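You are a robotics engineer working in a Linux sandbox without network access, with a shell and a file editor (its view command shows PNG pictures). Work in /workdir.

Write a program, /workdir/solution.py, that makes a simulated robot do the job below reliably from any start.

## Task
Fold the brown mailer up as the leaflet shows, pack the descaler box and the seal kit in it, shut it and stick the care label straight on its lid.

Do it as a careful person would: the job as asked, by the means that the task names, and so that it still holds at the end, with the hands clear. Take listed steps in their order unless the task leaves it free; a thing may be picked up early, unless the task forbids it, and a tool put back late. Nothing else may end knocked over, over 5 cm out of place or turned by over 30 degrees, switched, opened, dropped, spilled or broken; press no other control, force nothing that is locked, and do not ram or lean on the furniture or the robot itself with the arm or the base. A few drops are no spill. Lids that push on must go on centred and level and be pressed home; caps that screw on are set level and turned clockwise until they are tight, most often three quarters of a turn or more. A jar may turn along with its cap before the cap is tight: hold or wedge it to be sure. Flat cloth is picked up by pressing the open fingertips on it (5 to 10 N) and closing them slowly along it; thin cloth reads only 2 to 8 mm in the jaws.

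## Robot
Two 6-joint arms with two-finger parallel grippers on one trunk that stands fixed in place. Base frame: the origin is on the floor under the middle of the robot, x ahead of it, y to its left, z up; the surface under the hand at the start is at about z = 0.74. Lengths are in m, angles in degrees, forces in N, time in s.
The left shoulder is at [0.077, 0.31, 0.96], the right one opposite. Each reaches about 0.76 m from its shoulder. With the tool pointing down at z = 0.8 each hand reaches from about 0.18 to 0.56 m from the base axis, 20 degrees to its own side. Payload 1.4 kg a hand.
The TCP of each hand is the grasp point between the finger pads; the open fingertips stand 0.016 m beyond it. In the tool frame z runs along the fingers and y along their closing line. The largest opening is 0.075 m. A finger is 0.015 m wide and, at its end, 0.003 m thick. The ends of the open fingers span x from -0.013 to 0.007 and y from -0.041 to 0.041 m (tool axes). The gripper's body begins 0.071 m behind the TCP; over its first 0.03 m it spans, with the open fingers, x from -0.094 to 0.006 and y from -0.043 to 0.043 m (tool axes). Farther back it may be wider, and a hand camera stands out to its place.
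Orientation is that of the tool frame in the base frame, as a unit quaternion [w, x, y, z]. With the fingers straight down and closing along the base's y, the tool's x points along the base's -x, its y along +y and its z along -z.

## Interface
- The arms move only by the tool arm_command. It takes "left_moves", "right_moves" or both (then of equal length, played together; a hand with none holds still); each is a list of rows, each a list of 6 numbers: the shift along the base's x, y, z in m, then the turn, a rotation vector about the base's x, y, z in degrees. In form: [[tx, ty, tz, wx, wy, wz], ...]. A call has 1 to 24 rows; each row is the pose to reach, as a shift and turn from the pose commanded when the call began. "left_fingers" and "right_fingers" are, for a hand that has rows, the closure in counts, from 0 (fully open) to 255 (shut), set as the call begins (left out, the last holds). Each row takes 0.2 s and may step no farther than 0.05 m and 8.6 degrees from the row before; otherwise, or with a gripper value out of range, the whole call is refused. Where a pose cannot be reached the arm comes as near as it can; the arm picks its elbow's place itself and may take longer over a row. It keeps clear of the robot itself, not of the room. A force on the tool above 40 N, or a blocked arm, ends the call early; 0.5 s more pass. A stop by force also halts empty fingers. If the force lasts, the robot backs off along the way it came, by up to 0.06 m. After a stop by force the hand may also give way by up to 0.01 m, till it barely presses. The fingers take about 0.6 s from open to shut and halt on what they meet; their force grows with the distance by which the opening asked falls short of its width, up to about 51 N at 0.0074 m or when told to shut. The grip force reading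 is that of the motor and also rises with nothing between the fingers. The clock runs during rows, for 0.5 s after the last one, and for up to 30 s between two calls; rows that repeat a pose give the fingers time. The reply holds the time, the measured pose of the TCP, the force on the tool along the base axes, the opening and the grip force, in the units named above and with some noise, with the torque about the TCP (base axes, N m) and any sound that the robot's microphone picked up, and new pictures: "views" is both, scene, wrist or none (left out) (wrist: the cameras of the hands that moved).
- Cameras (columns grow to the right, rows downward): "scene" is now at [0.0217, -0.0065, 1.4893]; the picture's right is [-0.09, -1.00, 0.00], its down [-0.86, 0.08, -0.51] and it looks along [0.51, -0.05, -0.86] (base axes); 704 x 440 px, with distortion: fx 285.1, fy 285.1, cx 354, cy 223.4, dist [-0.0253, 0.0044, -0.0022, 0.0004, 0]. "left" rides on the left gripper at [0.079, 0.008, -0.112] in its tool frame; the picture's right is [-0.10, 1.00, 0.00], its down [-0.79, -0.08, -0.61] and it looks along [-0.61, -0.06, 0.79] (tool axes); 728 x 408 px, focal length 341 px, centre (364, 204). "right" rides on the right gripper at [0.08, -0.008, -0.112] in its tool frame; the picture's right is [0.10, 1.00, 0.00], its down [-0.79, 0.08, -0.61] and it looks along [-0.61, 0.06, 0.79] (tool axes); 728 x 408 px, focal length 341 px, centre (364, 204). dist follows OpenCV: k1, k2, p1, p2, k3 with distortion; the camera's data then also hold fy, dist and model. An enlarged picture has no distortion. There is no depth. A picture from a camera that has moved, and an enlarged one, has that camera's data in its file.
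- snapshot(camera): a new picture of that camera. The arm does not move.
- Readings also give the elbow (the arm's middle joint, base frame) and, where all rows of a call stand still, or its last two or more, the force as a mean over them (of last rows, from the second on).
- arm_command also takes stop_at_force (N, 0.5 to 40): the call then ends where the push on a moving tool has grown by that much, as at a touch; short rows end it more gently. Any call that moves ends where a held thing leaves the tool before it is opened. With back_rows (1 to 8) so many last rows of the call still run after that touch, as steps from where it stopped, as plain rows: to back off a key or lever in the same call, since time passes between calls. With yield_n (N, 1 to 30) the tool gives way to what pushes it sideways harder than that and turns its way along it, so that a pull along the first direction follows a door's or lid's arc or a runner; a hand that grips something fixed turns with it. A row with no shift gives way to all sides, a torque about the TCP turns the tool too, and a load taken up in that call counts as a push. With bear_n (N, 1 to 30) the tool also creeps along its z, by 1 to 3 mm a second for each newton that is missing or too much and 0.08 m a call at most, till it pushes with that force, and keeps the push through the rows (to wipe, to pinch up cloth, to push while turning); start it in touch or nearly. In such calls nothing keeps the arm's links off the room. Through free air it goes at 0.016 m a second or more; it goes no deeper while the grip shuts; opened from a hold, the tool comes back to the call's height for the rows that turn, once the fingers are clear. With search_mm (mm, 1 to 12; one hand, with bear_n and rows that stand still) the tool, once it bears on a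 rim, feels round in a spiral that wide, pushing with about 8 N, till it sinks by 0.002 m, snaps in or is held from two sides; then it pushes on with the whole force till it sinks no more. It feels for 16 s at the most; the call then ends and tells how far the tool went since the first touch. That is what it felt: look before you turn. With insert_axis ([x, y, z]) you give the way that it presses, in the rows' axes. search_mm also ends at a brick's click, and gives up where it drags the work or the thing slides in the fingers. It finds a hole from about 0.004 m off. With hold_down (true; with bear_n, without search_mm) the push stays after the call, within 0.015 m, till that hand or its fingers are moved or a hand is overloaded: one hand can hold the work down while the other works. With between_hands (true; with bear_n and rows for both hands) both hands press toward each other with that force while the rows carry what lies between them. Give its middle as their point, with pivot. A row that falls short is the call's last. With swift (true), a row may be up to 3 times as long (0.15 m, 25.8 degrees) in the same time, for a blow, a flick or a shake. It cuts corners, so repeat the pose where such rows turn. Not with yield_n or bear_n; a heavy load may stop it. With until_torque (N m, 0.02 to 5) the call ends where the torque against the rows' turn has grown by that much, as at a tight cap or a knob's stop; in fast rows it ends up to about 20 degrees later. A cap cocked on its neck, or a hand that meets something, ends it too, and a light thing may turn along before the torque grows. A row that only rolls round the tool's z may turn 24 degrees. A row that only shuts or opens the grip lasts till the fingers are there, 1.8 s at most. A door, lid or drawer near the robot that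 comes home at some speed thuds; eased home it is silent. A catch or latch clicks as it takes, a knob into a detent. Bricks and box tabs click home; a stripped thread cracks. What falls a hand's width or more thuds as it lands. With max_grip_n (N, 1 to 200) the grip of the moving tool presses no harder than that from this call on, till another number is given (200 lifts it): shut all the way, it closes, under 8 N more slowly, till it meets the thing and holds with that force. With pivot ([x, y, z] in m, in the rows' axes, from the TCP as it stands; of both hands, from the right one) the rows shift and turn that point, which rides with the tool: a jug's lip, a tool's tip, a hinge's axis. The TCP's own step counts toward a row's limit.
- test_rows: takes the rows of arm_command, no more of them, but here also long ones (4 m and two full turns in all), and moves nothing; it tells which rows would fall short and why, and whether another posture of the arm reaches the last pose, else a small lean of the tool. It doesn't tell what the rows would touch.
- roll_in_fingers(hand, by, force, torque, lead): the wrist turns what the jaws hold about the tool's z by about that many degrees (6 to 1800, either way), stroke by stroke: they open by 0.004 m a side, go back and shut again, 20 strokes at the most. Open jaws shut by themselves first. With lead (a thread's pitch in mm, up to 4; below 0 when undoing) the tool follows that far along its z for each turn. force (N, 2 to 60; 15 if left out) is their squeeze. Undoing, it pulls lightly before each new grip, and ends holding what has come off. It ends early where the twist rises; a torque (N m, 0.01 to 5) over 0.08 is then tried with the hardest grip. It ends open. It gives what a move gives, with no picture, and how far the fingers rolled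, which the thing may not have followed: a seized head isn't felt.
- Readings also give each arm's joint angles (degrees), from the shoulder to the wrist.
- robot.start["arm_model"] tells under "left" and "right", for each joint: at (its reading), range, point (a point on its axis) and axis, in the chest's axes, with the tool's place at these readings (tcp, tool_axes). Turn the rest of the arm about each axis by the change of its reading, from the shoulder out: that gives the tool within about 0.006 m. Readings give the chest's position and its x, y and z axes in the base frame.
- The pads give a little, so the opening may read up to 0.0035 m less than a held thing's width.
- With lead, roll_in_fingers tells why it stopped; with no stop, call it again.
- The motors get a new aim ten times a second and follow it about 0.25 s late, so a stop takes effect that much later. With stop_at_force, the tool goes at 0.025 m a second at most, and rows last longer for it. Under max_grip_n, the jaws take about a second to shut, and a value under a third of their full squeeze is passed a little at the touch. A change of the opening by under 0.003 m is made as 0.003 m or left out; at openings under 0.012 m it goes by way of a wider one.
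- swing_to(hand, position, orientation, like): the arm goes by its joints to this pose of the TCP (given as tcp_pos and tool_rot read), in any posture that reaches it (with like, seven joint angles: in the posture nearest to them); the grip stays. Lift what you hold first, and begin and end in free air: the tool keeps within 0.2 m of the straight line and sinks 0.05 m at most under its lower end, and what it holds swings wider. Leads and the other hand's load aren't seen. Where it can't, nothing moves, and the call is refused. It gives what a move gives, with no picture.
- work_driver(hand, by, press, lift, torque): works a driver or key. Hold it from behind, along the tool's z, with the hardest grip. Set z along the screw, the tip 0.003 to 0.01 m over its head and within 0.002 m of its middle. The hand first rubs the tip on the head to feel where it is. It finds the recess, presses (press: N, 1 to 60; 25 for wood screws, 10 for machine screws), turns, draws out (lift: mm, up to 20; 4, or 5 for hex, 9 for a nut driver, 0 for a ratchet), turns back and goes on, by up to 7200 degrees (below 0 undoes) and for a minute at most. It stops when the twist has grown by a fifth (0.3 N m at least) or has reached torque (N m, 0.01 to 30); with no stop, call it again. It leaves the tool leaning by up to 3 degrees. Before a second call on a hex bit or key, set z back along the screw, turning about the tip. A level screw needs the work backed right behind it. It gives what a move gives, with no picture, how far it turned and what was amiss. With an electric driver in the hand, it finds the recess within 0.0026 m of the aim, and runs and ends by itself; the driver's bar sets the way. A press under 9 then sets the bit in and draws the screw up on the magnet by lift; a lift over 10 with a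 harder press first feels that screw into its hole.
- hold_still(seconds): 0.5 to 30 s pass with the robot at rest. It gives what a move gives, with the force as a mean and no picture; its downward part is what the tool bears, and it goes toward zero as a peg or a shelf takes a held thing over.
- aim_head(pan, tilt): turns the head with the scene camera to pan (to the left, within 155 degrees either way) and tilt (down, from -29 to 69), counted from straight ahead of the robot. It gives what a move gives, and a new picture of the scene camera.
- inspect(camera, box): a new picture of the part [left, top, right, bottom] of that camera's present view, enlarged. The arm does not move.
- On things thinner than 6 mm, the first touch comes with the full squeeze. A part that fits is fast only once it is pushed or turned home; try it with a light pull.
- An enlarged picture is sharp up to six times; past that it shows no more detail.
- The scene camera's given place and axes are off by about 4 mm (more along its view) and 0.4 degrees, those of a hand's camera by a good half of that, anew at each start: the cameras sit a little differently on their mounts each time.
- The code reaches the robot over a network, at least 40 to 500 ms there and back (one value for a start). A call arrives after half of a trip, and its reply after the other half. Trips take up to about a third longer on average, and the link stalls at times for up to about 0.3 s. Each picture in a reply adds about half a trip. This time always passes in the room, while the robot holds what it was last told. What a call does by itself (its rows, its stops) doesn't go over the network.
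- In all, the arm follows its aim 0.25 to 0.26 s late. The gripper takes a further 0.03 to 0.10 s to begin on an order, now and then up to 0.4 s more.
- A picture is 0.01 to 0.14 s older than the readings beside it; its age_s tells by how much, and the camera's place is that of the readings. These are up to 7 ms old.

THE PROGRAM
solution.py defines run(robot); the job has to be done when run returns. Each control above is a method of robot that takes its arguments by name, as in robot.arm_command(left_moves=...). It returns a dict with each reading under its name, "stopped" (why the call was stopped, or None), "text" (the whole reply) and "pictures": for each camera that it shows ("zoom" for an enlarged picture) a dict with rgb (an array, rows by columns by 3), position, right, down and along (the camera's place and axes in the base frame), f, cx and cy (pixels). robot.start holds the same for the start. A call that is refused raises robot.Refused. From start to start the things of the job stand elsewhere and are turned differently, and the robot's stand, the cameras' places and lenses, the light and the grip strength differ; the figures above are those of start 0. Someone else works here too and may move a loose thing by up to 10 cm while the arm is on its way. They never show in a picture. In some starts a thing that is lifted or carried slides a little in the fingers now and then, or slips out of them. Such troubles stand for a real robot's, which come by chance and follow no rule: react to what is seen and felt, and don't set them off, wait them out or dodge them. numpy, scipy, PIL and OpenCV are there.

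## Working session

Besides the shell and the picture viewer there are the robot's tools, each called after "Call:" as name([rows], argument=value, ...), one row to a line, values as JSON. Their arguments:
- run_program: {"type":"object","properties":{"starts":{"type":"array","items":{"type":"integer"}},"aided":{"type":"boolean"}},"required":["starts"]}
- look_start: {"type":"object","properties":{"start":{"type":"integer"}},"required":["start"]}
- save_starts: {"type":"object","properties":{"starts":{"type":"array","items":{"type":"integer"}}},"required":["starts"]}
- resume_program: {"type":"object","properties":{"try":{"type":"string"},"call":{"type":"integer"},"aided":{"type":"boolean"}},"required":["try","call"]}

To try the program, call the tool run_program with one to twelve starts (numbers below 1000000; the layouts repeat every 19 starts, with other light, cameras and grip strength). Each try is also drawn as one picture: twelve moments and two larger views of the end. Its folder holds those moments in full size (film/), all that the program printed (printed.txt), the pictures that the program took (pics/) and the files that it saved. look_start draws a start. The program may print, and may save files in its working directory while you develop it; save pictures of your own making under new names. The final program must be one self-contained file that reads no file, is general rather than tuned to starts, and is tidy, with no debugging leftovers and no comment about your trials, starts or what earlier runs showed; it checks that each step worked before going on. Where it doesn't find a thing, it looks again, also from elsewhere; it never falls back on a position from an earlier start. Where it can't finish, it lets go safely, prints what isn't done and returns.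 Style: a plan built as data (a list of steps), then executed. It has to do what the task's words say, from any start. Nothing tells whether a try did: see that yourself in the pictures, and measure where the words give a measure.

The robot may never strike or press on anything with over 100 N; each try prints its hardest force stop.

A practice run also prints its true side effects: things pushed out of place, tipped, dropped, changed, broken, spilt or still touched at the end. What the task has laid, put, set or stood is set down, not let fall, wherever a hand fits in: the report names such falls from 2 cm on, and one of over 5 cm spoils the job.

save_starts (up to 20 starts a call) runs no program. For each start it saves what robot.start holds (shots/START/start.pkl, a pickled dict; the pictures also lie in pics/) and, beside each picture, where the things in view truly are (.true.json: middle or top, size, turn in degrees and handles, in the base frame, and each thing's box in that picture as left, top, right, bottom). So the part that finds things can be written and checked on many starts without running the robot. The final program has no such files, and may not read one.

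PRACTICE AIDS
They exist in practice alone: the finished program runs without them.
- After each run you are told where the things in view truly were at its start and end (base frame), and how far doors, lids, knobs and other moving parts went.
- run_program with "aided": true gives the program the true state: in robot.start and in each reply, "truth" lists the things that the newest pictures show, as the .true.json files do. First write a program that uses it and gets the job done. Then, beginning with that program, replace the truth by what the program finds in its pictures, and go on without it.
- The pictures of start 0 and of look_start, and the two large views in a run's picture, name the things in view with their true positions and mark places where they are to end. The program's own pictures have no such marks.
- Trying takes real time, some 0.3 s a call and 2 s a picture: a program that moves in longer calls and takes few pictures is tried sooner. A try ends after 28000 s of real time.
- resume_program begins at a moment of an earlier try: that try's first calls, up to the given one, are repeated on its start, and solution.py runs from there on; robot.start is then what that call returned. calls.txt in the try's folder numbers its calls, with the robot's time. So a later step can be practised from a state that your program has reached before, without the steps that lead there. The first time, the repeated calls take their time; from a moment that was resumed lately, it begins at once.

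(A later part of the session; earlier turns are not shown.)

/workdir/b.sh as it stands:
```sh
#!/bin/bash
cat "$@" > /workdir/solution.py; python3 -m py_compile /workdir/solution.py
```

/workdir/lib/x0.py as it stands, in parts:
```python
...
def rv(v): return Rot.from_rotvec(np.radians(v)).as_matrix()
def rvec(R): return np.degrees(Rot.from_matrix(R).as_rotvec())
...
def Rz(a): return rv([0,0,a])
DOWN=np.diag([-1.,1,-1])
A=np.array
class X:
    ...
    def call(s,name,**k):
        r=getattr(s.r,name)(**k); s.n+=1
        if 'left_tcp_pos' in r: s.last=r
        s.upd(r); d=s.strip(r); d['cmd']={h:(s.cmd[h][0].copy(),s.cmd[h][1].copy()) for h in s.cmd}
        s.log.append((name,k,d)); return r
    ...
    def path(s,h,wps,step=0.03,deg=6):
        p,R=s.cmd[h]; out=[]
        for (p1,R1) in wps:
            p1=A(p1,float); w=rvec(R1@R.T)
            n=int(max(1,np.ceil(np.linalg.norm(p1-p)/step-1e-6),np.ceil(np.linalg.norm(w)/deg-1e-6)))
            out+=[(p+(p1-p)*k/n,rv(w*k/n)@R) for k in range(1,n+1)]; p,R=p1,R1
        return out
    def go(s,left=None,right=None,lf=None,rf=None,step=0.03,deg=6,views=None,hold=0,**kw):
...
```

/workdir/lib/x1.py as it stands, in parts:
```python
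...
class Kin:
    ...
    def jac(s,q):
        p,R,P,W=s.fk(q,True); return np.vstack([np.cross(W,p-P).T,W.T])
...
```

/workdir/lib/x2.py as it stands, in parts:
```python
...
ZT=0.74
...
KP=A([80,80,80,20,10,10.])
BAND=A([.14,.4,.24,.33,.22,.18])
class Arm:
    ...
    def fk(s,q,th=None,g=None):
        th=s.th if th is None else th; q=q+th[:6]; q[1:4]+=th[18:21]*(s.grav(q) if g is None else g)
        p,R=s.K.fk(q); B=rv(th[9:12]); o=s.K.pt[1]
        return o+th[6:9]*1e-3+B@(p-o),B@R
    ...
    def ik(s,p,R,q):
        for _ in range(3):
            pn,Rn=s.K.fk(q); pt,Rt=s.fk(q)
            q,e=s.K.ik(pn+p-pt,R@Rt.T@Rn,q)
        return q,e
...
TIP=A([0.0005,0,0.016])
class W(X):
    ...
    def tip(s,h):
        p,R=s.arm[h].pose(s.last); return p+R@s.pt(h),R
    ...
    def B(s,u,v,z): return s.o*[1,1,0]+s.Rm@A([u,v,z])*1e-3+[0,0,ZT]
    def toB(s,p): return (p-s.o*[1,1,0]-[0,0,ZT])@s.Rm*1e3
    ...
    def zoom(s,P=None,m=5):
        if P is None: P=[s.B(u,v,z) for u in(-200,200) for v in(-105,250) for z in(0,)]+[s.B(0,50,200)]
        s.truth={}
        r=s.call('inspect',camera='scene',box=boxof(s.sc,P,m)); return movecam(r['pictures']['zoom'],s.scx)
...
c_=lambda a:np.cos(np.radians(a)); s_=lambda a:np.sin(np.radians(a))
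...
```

```bash
cd /workdir
cat > exp/e18.py <<'E'
STATE='021_start14/state_31.pkl'
import re
def main(x):
    def row(h,p,R):
        p0,R0=x.cmd[h]; return [float(v) for v in list(A(p)-R[:,2]*.016-p0)+list(rvec(R@R0.T))]
    XS=np.linspace(.42,.19,24)
    for y in(-.17,-.05):
      for yaw in(-60,0,45,90,135):
        out=f'y{y} yaw{yaw:4d}:'
        for tv in(0,-20,-35,-50):
            out+=' |'
            for tu in(0,20,40):
                R=rv([tu,0,0])@rv([0,tv,0])@Rz(yaw)@DOWN
                t=x.r.test_rows(right_moves=[row('right',[xx,y,.745],R) for xx in XS])['text']; m=re.findall(r'\(row (\d+): ([^;]*);',t)
                out+=f" {int(XS[int(m[0][0])-1]*100+1.5)}{'b' if 'body' in m[0][1] else m[0][1][6] if 'joint' in m[0][1] else 's'}" if m else ' 19 '
        print(out)
E
./b.sh lib/x[0-3].py exp/e18.py
```

```text
(no output)
```

Call:
resume_program(try="021_start14", call=31)

```text
start 14: the program ran to its end; ended at 95 s after 120 calls; force stops 0; side effects: none; picture: runs/030_start14/film.png
truly, at the start (base frame, m): brown mailer middle [0.319, -0.082, 0.741], turned -91.0 degrees; descaler box middle [0.352, 0.183, 0.757], turned -109.0 degrees; brown mailer inside top [0.323, -0.082, 0.742], turned -91.0 degrees; seal kit middle [0.433, 0.159, 0.757], turned -104.0 degrees; care label middle [0.389, -0.513, 0.815], turned -55.0 degrees; brown mailer right inner wall middle [0.316, -0.253, 0.741], turned to -0.0 degrees (shut 90.0, open 0.0); brown mailer right wall top middle [0.316, -0.223, 0.741], turned to -0.0 degrees (shut 90.0, open 0.0); brown mailer right outer wall middle [0.317, -0.192, 0.741], turned to -0.0 degrees (shut 90.0, open 0.0); brown mailer right front ear middle [0.244, -0.178, 0.741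], turned to -0.0 degrees (shut 90.0, open 0.0); brown mailer right back ear middle [0.39, -0.181, 0.741], turned to 0.0 degrees (shut 90.0, open 0.0); trim ring middle [0.481, 0.39, 0.758], turned -90.0 degrees; trim ring middle [0.481, 0.32, 0.758], turned -90.0 degrees; brown mailer right lid wing middle [0.467, -0.178, 0.741], turned to 0.0 degrees (shut 90.0, open 0.0); brown mailer front wall middle [0.245, -0.08, 0.741], turned to 0.0 degrees (shut 90.0, open 0.0); brown mailer back wall middle [0.394, -0.083, 0.741], turned to -0.0 degrees (shut 90.0, open 0.0); panel dial middle [0.529, 0.39, 0.756], turned -90.0 degrees
truly, at the end (base frame, m): brown mailer middle [0.377, -0.071, 0.741], turned -91.0 degrees; descaler box middle [0.36, 0.195, 0.757], turned -100.0 degrees; brown mailer inside top [0.381, -0.071, 0.742], turned -91.0 degrees; seal kit middle [0.442, 0.183, 0.757], turned -96.0 degrees; care label middle [0.389, -0.513, 0.815], turned -55.0 degrees; label feeder middle [0.438, -0.478, 0.777], turned -55.0 degrees; trim ring middle [0.481, 0.39, 0.758], turned -90.0 degrees; brown mailer right inner wall middle [0.375, -0.243, 0.741], turned to 0.0 degrees (shut 90.0, open 0.0); trim ring middle [0.481, 0.32, 0.758], turned -90.0 degrees; brown mailer right wall top middle [0.375, -0.212, 0.741], turned to 0.1 degrees (shut 90.0, open 0.0); brown mailer right front ear middle [0.303, -0.168, 0.741], turned to 0.0 degrees (shut 90.0, open 0.0); panel dial middle [0.529, 0.39, 0.756], turned -90.0 degrees; care set board middle [0.401, 0.19, 0.744], turned -98.0 degrees; brown mailer right outer wall middle [0.376, -0.181, 0.741], turned to -0.0 degrees (shut 90.0, open 0.0); panel dial rack middle [0.521, 0.355, 0.749], turned -90.0 degrees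; panel dial middle [0.529, 0.32, 0.756], turned -90.0 degrees
truly, parts that move: brown mailer right inner wall turns from 90 (shut) to 0 (open) degrees: -0 at the start, -0 to -0 on the way, 0 at the end; brown mailer right wall top turns from 90 (shut) to 0 (open) degrees: -0 at the start, -0 to 0.1 on the way, 0.1 at the end; brown mailer right outer wall turns from 90 (shut) to 0 (open) degrees: -0 at the start, -0 to -0 on the way, -0 at the end; brown mailer right front ear turns from 90 (shut) to 0 (open) degrees: -0 at the start, -0 to -0 on the way, 0 at the end; brown mailer right back ear turns from 90 (shut) to 0 (open) degrees: 0 at the start, 0 to 0 on the way, 0 at the end; brown mailer right lid wing turns from 90 (shut) to 0 (open) degrees: 0 at the start, 0 to 0 on the way, 0 at the end; brown mailer front wall turns from 90 (shut) to 0 (open) degrees: 0 at the start, 0 to 0 on the way, 0 at the end; brown mailer back wall turns from 90 (shut) to 0 (open) degrees: -0 at the start, -0 to -0 on the way, -0 at the end
y-0.17 yaw -60: | 20b 20b 20b | 28b 27b 24b | 30b 30b 32b | 32b 364 424
y-0.17 yaw   0: | 19  25b 27b | 31b 31b 31b | 33b 33b 33b | 31b 313 374
y-0.17 yaw  45: | 20b 24b 24b | 28b 28b 28b | 31b 31b 293 | 32b 30b 374
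y-0.17 yaw  90: | 21b 21b 21b | 24b 24b 263 | 28b 27b 313 | 34b 34b 394
y-0.17 yaw 135: | 26b 26b 436 | 29b 29b 293 | 32b 32b 333 | 39b 41b 434
y-0.05 yaw -60: | 20b 20b 20b | 28b 27b 24b | 30b 30b 33b | 32b 33b 394
y-0.05 yaw   0: | 19  25b 27b | 31b 31b 31b | 33b 33b 33b | 31b 31b 35b
y-0.05 yaw  45: | 20b 24b 24b | 28b 28b 28b | 31b 31b 28b | 32b 30b 31b
y-0.05 yaw  90: | 21b 21b 21b | 24b 24b 24b | 28b 27b 28b | 34b 34b 35b
y-0.05 yaw 135: | 26b 26b 26b | 29b 29b 29b | 32b 32b 33b | 36b 38b 41b
end call 31 real 17
```

```bash
cd /workdir
cat > lib/x3.py <<'E'
from collections import namedtuple
import re
Z=A([0,0,1.])
HAND={1:'right',-1:'left'}; SD={1:'R',-1:'L'}
Way=namedtuple('Way','p o F pt',defaults=((0,0,0),(0,0,0),(0,0)))
def Move(ways,jaw=None,step=25,hold=0,tag=None,**kw): return dict(ways=ways,jaw=jaw or {},step=step,hold=hold,tag=tag,kw=kw)
def one(sg,ways,jaw=None,**k): return Move({sg:ways},None if jaw is None else {sg:jaw},**k)
def world(x,sg,w):
    m=A([sg,1,1.]); yaw,tu,tv=w.o
    return x.B(*(A(w.p)*m)),x.Rm@rv([0,sg*tu,0])@rv([-tv,0,0])@Rz(90+sg*yaw)@DOWN,x.Rm@(A(w.F)*m),TIP+A([w.pt[0],sg*w.pt[1],0])*1e-3
def rows(x,sg,ways,state,step,deg=6):
    """state: tcp,R,F -> list of (tcp,R,F,pt)"""
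    p,R,F=state; out=[]
    for w in ways:
        if isinstance(w,(int,float)): out.append(None); p1=p*[1,1,0]+[0,0,ZT+w*1e-3]-(R@TIP)*[0,0,1]; R1=R; F1=np.zeros(3); pt=np.zeros(3); out.pop()
        else: p1,R1,F1,pt=world(x,sg,w)
        p=p+R@pt; t=rvec(R1@R.T)
        n=int(max(1,np.ceil(np.linalg.norm(p1-p)/step*1e3-1e-6),np.ceil(np.linalg.norm(t)/deg-1e-6),np.ceil(np.linalg.norm(F1-F)/2.5)))
        for k in range(1,n+1):
            Rk=rv(t*k/n)@R; out.append((p+(p1-p)*k/n-Rk@pt,Rk,F+(F1-F)*k/n,pt))
        p,R,F=out[-1][:3]
    return out
def play(x,moves,quiet=False):
    for m in moves:
        C={}
        for sg,ways in m['ways'].items():
            a=x.arm[HAND[sg]]; path=rows(x,sg,ways,(*a.goal,getattr(a,'Fw',np.zeros(3))),m['step']); c=C[HAND[sg]]=[]
            for p,R,F,pt in path:
                q,e=a.ik(p,R,a.q)
                if e>2e-3: raise RuntimeError(f'IK {m["tag"]} {sg} {x.toB(p).round()} {q.round()}')
                a.dir=np.clip(a.dir+(q-a.q)/0.15,-1,1); a.q=q
                push=np.degrees(a.K.jac(q).T@np.r_[F,np.cross(R@pt,F)]/KP)
                c.append(a.K.fk(np.clip(q+a.dir*BAND+a.bias+push,a.K.lim[:,0]+.1,a.K.lim[:,1]-.1)))
            a.goal=path[-1][:2]; a.Fw=path[-1][2]; a.pt=path[-1][3] if path[-1][3].any() else TIP
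        J={sg:round(255*(1-w/75)) for sg,w in m['jaw'].items()}
        x.go(left=C.get('left'),right=C.get('right'),lf=J.get(-1),rf=J.get(1),step=.049,deg=8.5,hold=m['hold'],**m['kw'])
        if m['tag'] and not quiet:
            out=f"#{x.n} {m['tag']}"
            for sg in m['ways']:
                h=HAND[sg]; a=x.arm[h]; p=x.tip(h)[0]; out+=f' {h[0]}{x.toB(p).round().astype(int)}e{((p-a.goal[0]-a.goal[1]@a.pt)@x.Rm*1e3).round().astype(int)}'
            print(out,angs(x))
def angs(x):
    a=x.angs(0); m=x.truth.get('brown mailer'); out=' '.join(f'{k}={v:.0f}' for k,v in a.items() if abs(v)>1.4)
    if m:
        d=x.toB(A(m['centre'])); dy=(m['yaw']-np.degrees(np.arctan2(x.Rm[1,0],x.Rm[0,0]))+180)%360-180
        if np.abs(d[:2]).max()>2 or abs(dy)>1.2 or m['tilt']: out+=f' @{d.round().astype(int)} {dy:.0f} t{m["tilt"]}'
    return out
def dry(x,moves):
    st={sg:(*x.arm[HAND[sg]].goal,np.zeros(3)) for sg in(1,-1)}; L=[]
    for i,m in enumerate(moves):
        P={sg:rows(x,sg,w,st[sg],40,12) for sg,w in m['ways'].items()}
        for k in range(max(map(len,P.values()))):
            for sg in P: st[sg]=P[sg][min(k,len(P[sg])-1)][:3]
            L.append((i,m['tag'],dict(st)))
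    bad=0
    for j in range(0,len(L),21):
        k={}
        for sg in(1,-1):
            a=x.arm[HAND[sg]]; p0,R0=x.cmd[HAND[sg]]; q=a.q; out=[]
            for i,tag,s in L[j:j+21]:
                q,e=a.ik(*s[sg][:2],q); p,R=a.K.fk(q); out.append([float(v) for v in(*(p-p0),*rvec(R@R0.T))])
                if e>2e-3: print(' dry IK',i,tag,sg,x.toB(s[sg][0]).round(),q.round()); bad+=1; break
            out+=out[-1:]*(len(L[j:j+21])-len(out)); k[HAND[sg]+'_moves']=[[out[0][0],out[0][1]-sg*.08,out[0][2]+.05]+out[0][3:]]+out
        t=x.r.test_rows(**k)['text']; x.ntest=getattr(x,'ntest',0)+1
        for hand,rs,n,why in re.findall(r'(\w+) hand would fall short: row ([\d, ]+) \(row (\d+): ([^;]*);',t):
            rs=[int(r) for r in rs.split(',') if int(r)>1]
            if rs: i,tag,s=L[j+rs[0]-2]; print(' dry',hand,'move',i,tag,len(rs),why[:40],x.toB(s[1][0]).round(),x.toB(s[-1][0]).round()); bad+=1
    if bad: raise RuntimeError('dry')
def park(*sgs): return [Move({sg:[120,Way((230,-50,130),(0,10,0))] for sg in sgs})]
def hold(sg,u,v,o,N=20): return [one(sg,[Way((u,v,100),o),Way((u,v,10),o),Way((u,v,3),o),Way((u,v,3),o,(0,0,-N))],0)]
def unhold(sg): return [one(sg,[4,100])]
class Flap:
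    def __init__(s,sg,name,O,e,L,yaw,k,lean=0):
        s.sg=sg; s.name=name; s.O=A([*O,0]); s.e=A([*e,0.]); s.L=L; s.yaw=yaw; s.lean=lean; s.k=k; s.w=75
        s.side=np.sign(A([-c_(yaw),-s_(yaw),0])@s.e)
    def o(s,t): return (s.yaw,t*s.e[0]+s.lean*abs(s.e[1]),t*s.e[1]-s.lean*abs(s.e[0]))
    def at(s,d,z,t=3,Fd=0,Fz=0): return Way(s.O+s.e*d+Z*z,s.o(t),Fd*s.e+Fz*Z,(0,s.side*s.w/2))
    def mv(s,w,**k): return one(s.sg,w,**k)
    def land(s): L=s.L; return [s.at(L+8,8),s.at(L+4,3),s.at(L+4,0,3,0,-3)]
    def push(s,F=4.5): L=s.L; return [s.at(L,0,3,-F,-3),s.at(L,0,3,-F-1.5,-3),s.at(L,0,3,-F)]
    def lift(s,top=30,F=4.5):
        L=s.L; s.w=75
        return [s.mv([s.at(L+12,80),s.at(L+10,15)],jaw=75),s.mv(s.land(),step=5),
            s.mv(s.push(F)+[s.at(L,2.5,3,-F)]*2+[s.at(L+1,2.5),s.at(L+3,0,3,0,-3)],step=2),
            s.mv(s.push(F)+[s.at(L*c_(a),L*s_(a),3,-F*c_(a),-F*s_(a)*.5) for a in(2,4,6,8,11,14,18,22,26,30,35,40,45) if a<=top],step=8,hold=2,tag='lift '+s.name),
            s.mv([s.at(L+8,L*s_(top))],tag='rel')]
    def arc(s,a,t,ov,load=1,Fin=0):
        m=max(a,90-t); f=load*s.k*np.radians(min(.55*a+3,75))/(s.L-ov)*1e3; fin=Fin*np.clip((70-a)/25,0,1)
        return s.at(s.L*c_(a)-ov*c_(m)+1*s_(m),max(0,.75+s.L*s_(a)-ov*s_(m)-1.5*c_(m)*(a>90)),t,-f*s_(a)-fin*c_(a),f*c_(a)-fin*s_(a))
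    def fold(s,a0,a1,T=20,ov=10,Fin=3): return [s.arc(a,float(np.interp(a,[10,40,120,170],[3,T,T,12])),ov,1,Fin) for a in np.r_[np.arange(a0,a1,8),a1]]
    def back(s,a0,a1,ov=10): return [s.arc(a,15,ov,(a-a1)/(a0-a1)) for a in np.linspace(a0,a1,6)]
E
cat > exp/e15.py <<'E'
STATE='021_start14/state_31.pkl'
def main(x):
    f=Flap(1,'front',(50,-46),(0,-1),57.8,90,.136); x.call('snapshot',camera='scene')
    M=hold(-1,45,25,(0,35,0))+f.lift()+[f.mv(f.land(),step=8),f.mv(f.push(3),step=2),f.mv(f.fold(10,66),step=10,tag='66'),f.mv(f.fold(74,125),step=10,tag='125')]
    M+=unhold(-1)+park(-1)+[f.mv(f.fold(133,165),step=10,hold=12,tag='165'),f.mv(f.back(165,90)+[f.at(15,45,15),100],tag='rel')]+park(1)
    dry(x,M); play(x,M); x.zoom(); print(angs(x))
E
./b.sh lib/x[0-3].py exp/e15.py
```

```text
(no output)
```

Call:
resume_program(try="021_start14", call=31, aided=true)

```text
start 14: the program ran to its end; ended at 129 s after 25 calls; force stops 0; side effects: none; picture: runs/031_start14/film.png
truly, at the start (base frame, m): brown mailer middle [0.319, -0.082, 0.741], turned -91.0 degrees; descaler box middle [0.352, 0.183, 0.757], turned -109.0 degrees; brown mailer inside top [0.323, -0.082, 0.742], turned -91.0 degrees; seal kit middle [0.433, 0.159, 0.757], turned -104.0 degrees; care label middle [0.389, -0.513, 0.815], turned -55.0 degrees; brown mailer right inner wall middle [0.316, -0.253, 0.741], turned to -0.0 degrees (shut 90.0, open 0.0); brown mailer right wall top middle [0.316, -0.223, 0.741], turned to -0.0 degrees (shut 90.0, open 0.0); brown mailer right outer wall middle [0.317, -0.192, 0.741], turned to -0.0 degrees (shut 90.0, open 0.0); brown mailer right front ear middle [0.244, -0.178, 0.741], turned to -0.0 degrees (shut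 90.0, open 0.0); brown mailer right back ear middle [0.39, -0.181, 0.741], turned to 0.0 degrees (shut 90.0, open 0.0); trim ring middle [0.481, 0.39, 0.758], turned -90.0 degrees; trim ring middle [0.481, 0.32, 0.758], turned -90.0 degrees; brown mailer right lid wing middle [0.467, -0.178, 0.741], turned to 0.0 degrees (shut 90.0, open 0.0); brown mailer front wall middle [0.245, -0.08, 0.741], turned to 0.0 degrees (shut 90.0, open 0.0); brown mailer back wall middle [0.394, -0.083, 0.741], turned to -0.0 degrees (shut 90.0, open 0.0); panel dial middle [0.529, 0.39, 0.756], turned -90.0 degrees
truly, at the end (base frame, m): brown mailer middle [0.39, -0.071, 0.741], turned -89.0 degrees; descaler box middle [0.36, 0.195, 0.757], turned -100.0 degrees; brown mailer inside top [0.394, -0.071, 0.742], turned -89.0 degrees; seal kit middle [0.442, 0.183, 0.757], turned -96.0 degrees; care label middle [0.389, -0.513, 0.815], turned -55.0 degrees; care set board middle [0.401, 0.19, 0.744], turned -98.0 degrees; brown mailer left inner wall middle [0.386, 0.101, 0.741], turned to 0.1 degrees (shut 90.0, open 0.0); brown mailer right inner wall middle [0.394, -0.243, 0.741], turned to -0.0 degrees (shut 90.0, open 0.0); brown mailer right front ear middle [0.342, -0.17, 0.768], turned to -4.6 degrees (shut 90.0, open 0.0); brown mailer left front ear middle [0.337, 0.026, 0.768], turned to -4.6 degrees (shut 90.0, open 0.0); brown mailer left wall top middle [0.386, 0.07, 0.741], turned to 0.2 degrees (shut 90.0, open 0.0); brown mailer right wall top middle [0.393, -0.212, 0.741], turned to 0.0 degrees (shut 90.0, open 0.0); brown mailer left outer wall middle [0.387, 0.039, 0.741], turned to -0.0 degrees (shut 90.0, open 0.0); brown mailer right outer wall middle [0.392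, -0.181, 0.741], turned to 0.0 degrees (shut 90.0, open 0.0); label feeder middle [0.438, -0.478, 0.777], turned -55.0 degrees; brown mailer left back ear middle [0.461, 0.029, 0.741], turned to 0.1 degrees (shut 90.0, open 0.0)
truly, parts that move: brown mailer right inner wall turns from 90 (shut) to 0 (open) degrees: -0 at the start, -0 to -0 on the way, -0 at the end; brown mailer right wall top turns from 90 (shut) to 0 (open) degrees: -0 at the start, -0 to 0.1 on the way, 0 at the end; brown mailer right outer wall turns from 90 (shut) to 0 (open) degrees: -0 at the start, -0 to 0.4 on the way, 0 at the end; brown mailer right front ear turns from 90 (shut) to 0 (open) degrees: -0 at the start, -16.5 to 0.3 on the way, -4.6 at the end; brown mailer right back ear turns from 90 (shut) to 0 (open) degrees: 0 at the start, 0 to 0 on the way, 0 at the end; brown mailer right lid wing turns from 90 (shut) to 0 (open) degrees: 0 at the start, 0 to 0 on the way, 0 at the end; brown mailer front wall turns from 90 (shut) to 0 (open) degrees: 0 at the start, 0 to 149.1 on the way, 84.9 at the end; brown mailer back wall turns from 90 (shut) to 0 (open) degrees: -0 at the start, -0 to 0.1 on the way, 0 at the end
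#38 lift front r[ 54 -93  28]e[ 4  3 -1] front=27
#39 rel r[  51 -112   29]e[1 0 0] front=8
#42 66 r[ 53 -71  44]e[ 3 -4  0] front=57
#43 125 r[ 52 -15  42]e[2 4 1] front=125
#46 165 r[51  2 26]e[ 1  2 11] front=149 feR=-16 feL=-16 @[0 5 1] 2 t0
#47 rel r[ 51 -26  99]e[ 1 -1 -1] front=85 feR=-5 feL=-5 @[-2 12  1] 2 t0
feR=-5 feL=-5 @[-2 12  1] 2 t0
end call 49 real 33
```

```bash
cd /workdir; ls; cat lib/x0.py lib/x1.py
```

```text
__pycache__
b.sh
exp
last.sh
lib
pics
runs
scratch
shots
solution.py
start0
tools
import numpy as np, pickle, json, time, cv2
from scipy.spatial.transform import Rotation as Rot
np.set_printoptions(precision=4,suppress=True,linewidth=200)
def q2R(q): return Rot.from_quat([q[1],q[2],q[3],q[0]]).as_matrix()
def R2q(R):
    x,y,z,w=Rot.from_matrix(R).as_quat(); return [float(w),float(x),float(y),float(z)]
def rv(v): return Rot.from_rotvec(np.radians(v)).as_matrix()
def rvec(R): return np.degrees(Rot.from_matrix(R).as_rotvec())
def Rx(a): return rv([a,0,0])
def Ry(a): return rv([0,a,0])
def Rz(a): return rv([0,0,a])
DOWN=np.diag([-1.,1,-1])
A=np.array
class X:
    def __init__(s,robot):
        s.r=robot; s.last=robot.start; s.log=[('start',{},s.strip(robot.start))]; s.n=0
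        s.cmd={h:s.read(h) for h in('left','right')}
        s.truth={}; s.upd(robot.start)
    def strip(s,r):
        d={k:v for k,v in r.items() if k!='pictures'}
        d['pictures']={c:{k:v for k,v in p.items() if k!='rgb'} for c,p in r.get('pictures',{}).items()}
        return d
    def upd(s,r):
        for t in r.get('truth') or []: s.truth[t['name']]=t
    def call(s,name,**k):
        r=getattr(s.r,name)(**k); s.n+=1
        if 'left_tcp_pos' in r: s.last=r
        s.upd(r); d=s.strip(r); d['cmd']={h:(s.cmd[h][0].copy(),s.cmd[h][1].copy()) for h in s.cmd}
        s.log.append((name,k,d)); return r
    def save(s): pickle.dump(s.log,open('log.pkl','wb'))
    def read(s,h): return A(s.last[h+'_tcp_pos'],float),q2R(s.last[h+'_tool_rot'])
    def path(s,h,wps,step=0.03,deg=6):
        p,R=s.cmd[h]; out=[]
        for (p1,R1) in wps:
            p1=A(p1,float); w=rvec(R1@R.T)
            n=int(max(1,np.ceil(np.linalg.norm(p1-p)/step-1e-6),np.ceil(np.linalg.norm(w)/deg-1e-6)))
            out+=[(p+(p1-p)*k/n,rv(w*k/n)@R) for k in range(1,n+1)]; p,R=p1,R1
        return out
    def go(s,left=None,right=None,lf=None,rf=None,step=0.03,deg=6,views=None,hold=0,**kw):
        P={h:s.path(h,w,step,deg) for h,w in(('left',left),('right',right)) if w is not None}
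        for h,f in(('left',lf),('right',rf)):
            if f is not None and h not in P: P[h]=[s.cmd[h]]
        n=max(len(v) for v in P.values())+hold
        for h in P: P[h]+=[P[h][-1]]*(n-len(P[h]))
        for i in range(0,n,24):
            k=dict(kw)
            for h in P:
                p0,R0=s.cmd[h]
                k[h+'_moves']=[[float(x) for x in list(p-p0)+list(rvec(R@R0.T))] for p,R in P[h][i:i+24]]
                s.cmd[h]=P[h][i:i+24][-1]
            if lf is not None:k['left_fingers']=int(lf)
            if rf is not None:k['right_fingers']=int(rf)
            if views and i+24>=n:k['views']=views
            r=s.call('arm_command',**k)
            extra=[l for l in r['text'].split('\n') if not l.split(':')[0] in KNOWN]
            extra=[e for e in extra if not e.startswith('stop')]
            if r['stopped'] or extra: print('  !!',s.n,(r['stopped'] or '')[:90],[e[:170] for e in extra])
            if (r['stopped'] and not kw) or any('reach' in e or 'meet' in e for e in extra): raise RuntimeError('short')
            if r['stopped']:
                for h in P: s.cmd[h]=s.read(h)
                break
        return r
    def show(s,h,tag=''):
        p,R=s.read(h); pc,Rc=s.cmd[h]; r=s.last
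        print(f'#{s.n} t={r["t"]} {tag} {h[0]} p',p,'err',np.round((p-pc)*1e3,1),np.round(rvec(R@Rc.T),1),'F',r[h+'_wrist_force'],'w',r[h+'_grip_width'],'q',r[h+'_joint angles'])
KNOWN={'t','chest position','chest axes','head pan, tilt'}|{h+k for h in('left','right') for k in('_tcp_pos','_tool_rot','_wrist_force','_torque','_grip_width','_grasp_force','_joint angles','_elbow','_mean force'," joints allow a turn about the tool's z of")}
def proj(c,P):
    d=np.atleast_2d(P)-c['position']; z=d@c['along']; x=d@c['right']/z; y=d@c['down']/z
    if 'dist' in c:
        k1,k2,p1,p2,k3=c['dist']; r2=x*x+y*y; g=1+k1*r2+k2*r2*r2+k3*r2**3
        x,y=x*g+2*p1*x*y+p2*(r2+2*x*x),y*g+p1*(r2+2*y*y)+2*p2*x*y
    return np.stack([c['cx']+c['f']*x,c['cy']+c.get('fy',c['f'])*y],-1)
def boxof(c,P,m=5):
    u=proj(c,P); H,W=c['rgb'].shape[:2]
    return [int(max(0,u[:,0].min()-m)),int(max(0,u[:,1].min()-m)),int(min(W,u[:,0].max()+m)),int(min(H,u[:,1].max()+m))]
def mirror(P): return [(-a,b) for a,b in P]
EAR=[(78.4,47.8),(115.5,47.8),(119.8,52),(119.8,86.8),(95,101.4),(78.4,102.4)]
WING=[(72.8,106),(80,106.9),(89,110),(97.5,115.5),(106,123),(114,132.5),(122.5,144),(122.5,171.5),(72.8,189)]
TUCK=[(68.7,194),(68.7,225),(67,233.5),(62.3,240.6),(55,245.3),(46.7,247)]
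NOTCH=[(10.3,-103.8),(9,-98.7),(5.2,-95),(0,-93.6),(-5.2,-95),(-9,-98.7),(-10.3,-103.8)]
# name: parent, pivot, axis, polygon
PAN={'base':(None,(0,0),(1,0),[(-80.6,-46),(80.6,-46),(80.6,46),(-80.6,46)]),
 'front':('base',(0,-46),(-1,0),[(-78.4,-46),(78.4,-46),(78.4,-103.8)]+NOTCH+[(-78.4,-103.8)]),
 'back':('base',(0,46),(1,0),[(-78.4,46),(78.4,46),(78.4,103.8),(-78.4,103.8)]),
 'lid':('back',(0,103.8),(1,0),[(-72.8,103.8),(72.8,103.8),(72.8,194),(-72.8,194)]),
 'tuck':('lid',(0,194),(1,0),TUCK+mirror(TUCK)[::-1])}
for sd,sg in(('R',1),('L',-1)):
    m=lambda P:[(sg*a,b) for a,b in P]
    PAN['fe'+sd]=('front',(sg*78.4,0),(0,-sg),m([(a,-b) for a,b in EAR]))
    PAN['be'+sd]=('back',(sg*78.4,0),(0,-sg),m(EAR))
    PAN['wing'+sd]=('lid',(sg*72.8,0),(0,-sg),m(WING))
    PAN['out'+sd]=('base',(sg*80.6,0),(0,-sg),m([(80.6,-46.8),(138.7,-46.8),(138.7,46.8),(80.6,46.8)]))
    PAN['top'+sd]=('out'+sd,(sg*138.7,0),(0,-sg),m([(138.7,-43.7),(143.7,-43.5),(143.7,43.5),(138.7,43.7)]))
    PAN['in'+sd]=('top'+sd,(sg*143.7,0),(0,-sg),m([(143.7,-43.5),(199.6,-41),(199.6,41),(143.7,43.5)]))
TNAME={'front':'front wall','back':'back wall','lid':'lid','tuck':'tuck flap'}
for sd,w in(('R','right'),('L','left')):
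    TNAME.update({'fe'+sd:w+' front ear','be'+sd:w+' back ear','wing'+sd:w+' lid wing','out'+sd:w+' outer wall','top'+sd:w+' wall top','in'+sd:w+' inner wall'})
def frames(ang):
    F={}
    for n,(par,pv,ax,_) in PAN.items():
        if par is None: F[n]=(np.eye(3),np.zeros(3)); continue
        R=rv(A([ax[0],ax[1],0.])*ang.get(n,0)); p=A([pv[0],pv[1],0])*1e-3; Rp,tp=F[par]
        F[n]=(Rp@R,Rp@(p-R@p)+tp)
    return F
def polys(ang):
    F=frames(ang); return {n:A([(a,b,0) for a,b in PAN[n][3]])*1e-3@F[n][0].T+F[n][1] for n in PAN}
def flat_outline():
    H=NOTCH[3::-1]+[(78.4,-103.8)]+[(a,-b) for a,b in EAR[:0:-1]]+[(115.5,-46.8),(138.7,-46.8),(138.7,-43.7),(199.6,-41),(199.6,41),(138.7,43.7),(138.7,46.8),(115.5,46.8)]+EAR[1:]+WING[1:]+[(72.8,194)]+TUCK
    return A([(a,b,0.7) for a,b in H+mirror(H)[:0:-1]])*1e-3
class Kin:
    def __init__(s,m,chest):
        ix=[0,1,3,4,5,6]; s.ix=ix
        s.q0=A(m['at'])[ix]; s.pt=A(m['point'])[ix]+chest; ax=A(m['axis'],float)[ix]; s.ax=ax/np.linalg.norm(ax,axis=1)[:,None]
        s.lim=A(m['range'])[ix]; s.tcp=A(m['tcp'])+chest; U,_,V=np.linalg.svd(A(m['tool_axes']).T); s.R0=U@V
    def fk(s,q,full=False):
        R=np.eye(3); t=np.zeros(3); P=[]; W=[]
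        Rs=Rot.from_rotvec(s.ax*np.radians(q-s.q0)[:,None]).as_matrix()
        for i in range(6):
            P.append(R@s.pt[i]+t); W.append(R@s.ax[i])
            t=t+R@(s.pt[i]-Rs[i]@s.pt[i]); R=R@Rs[i]
        p=R@s.tcp+t
        return (p,R@s.R0,A(P),A(W)) if full else (p,R@s.R0)
    def jac(s,q):
        p,R,P,W=s.fk(q,True); return np.vstack([np.cross(W,p-P).T,W.T])
    def ik(s,p,R,q=None,n=60):
        q=s.q0.copy() if q is None else A(q,float)
        for _ in range(n):
            p1,R1,P,W=s.fk(q,True); e=np.r_[p-p1,0.2*np.radians(rvec(R@R1.T))]
            if np.linalg.norm(e)<1e-5: break
            J=np.vstack([np.cross(W,p1-P).T,0.2*W.T]); d=np.degrees(J.T@np.linalg.solve(J@J.T+1e-4*np.eye(6),e))
            q=np.clip(q+d*min(1,20/np.abs(d).max()),s.lim[:,0],s.lim[:,1])
        return q,np.linalg.norm(e)
```

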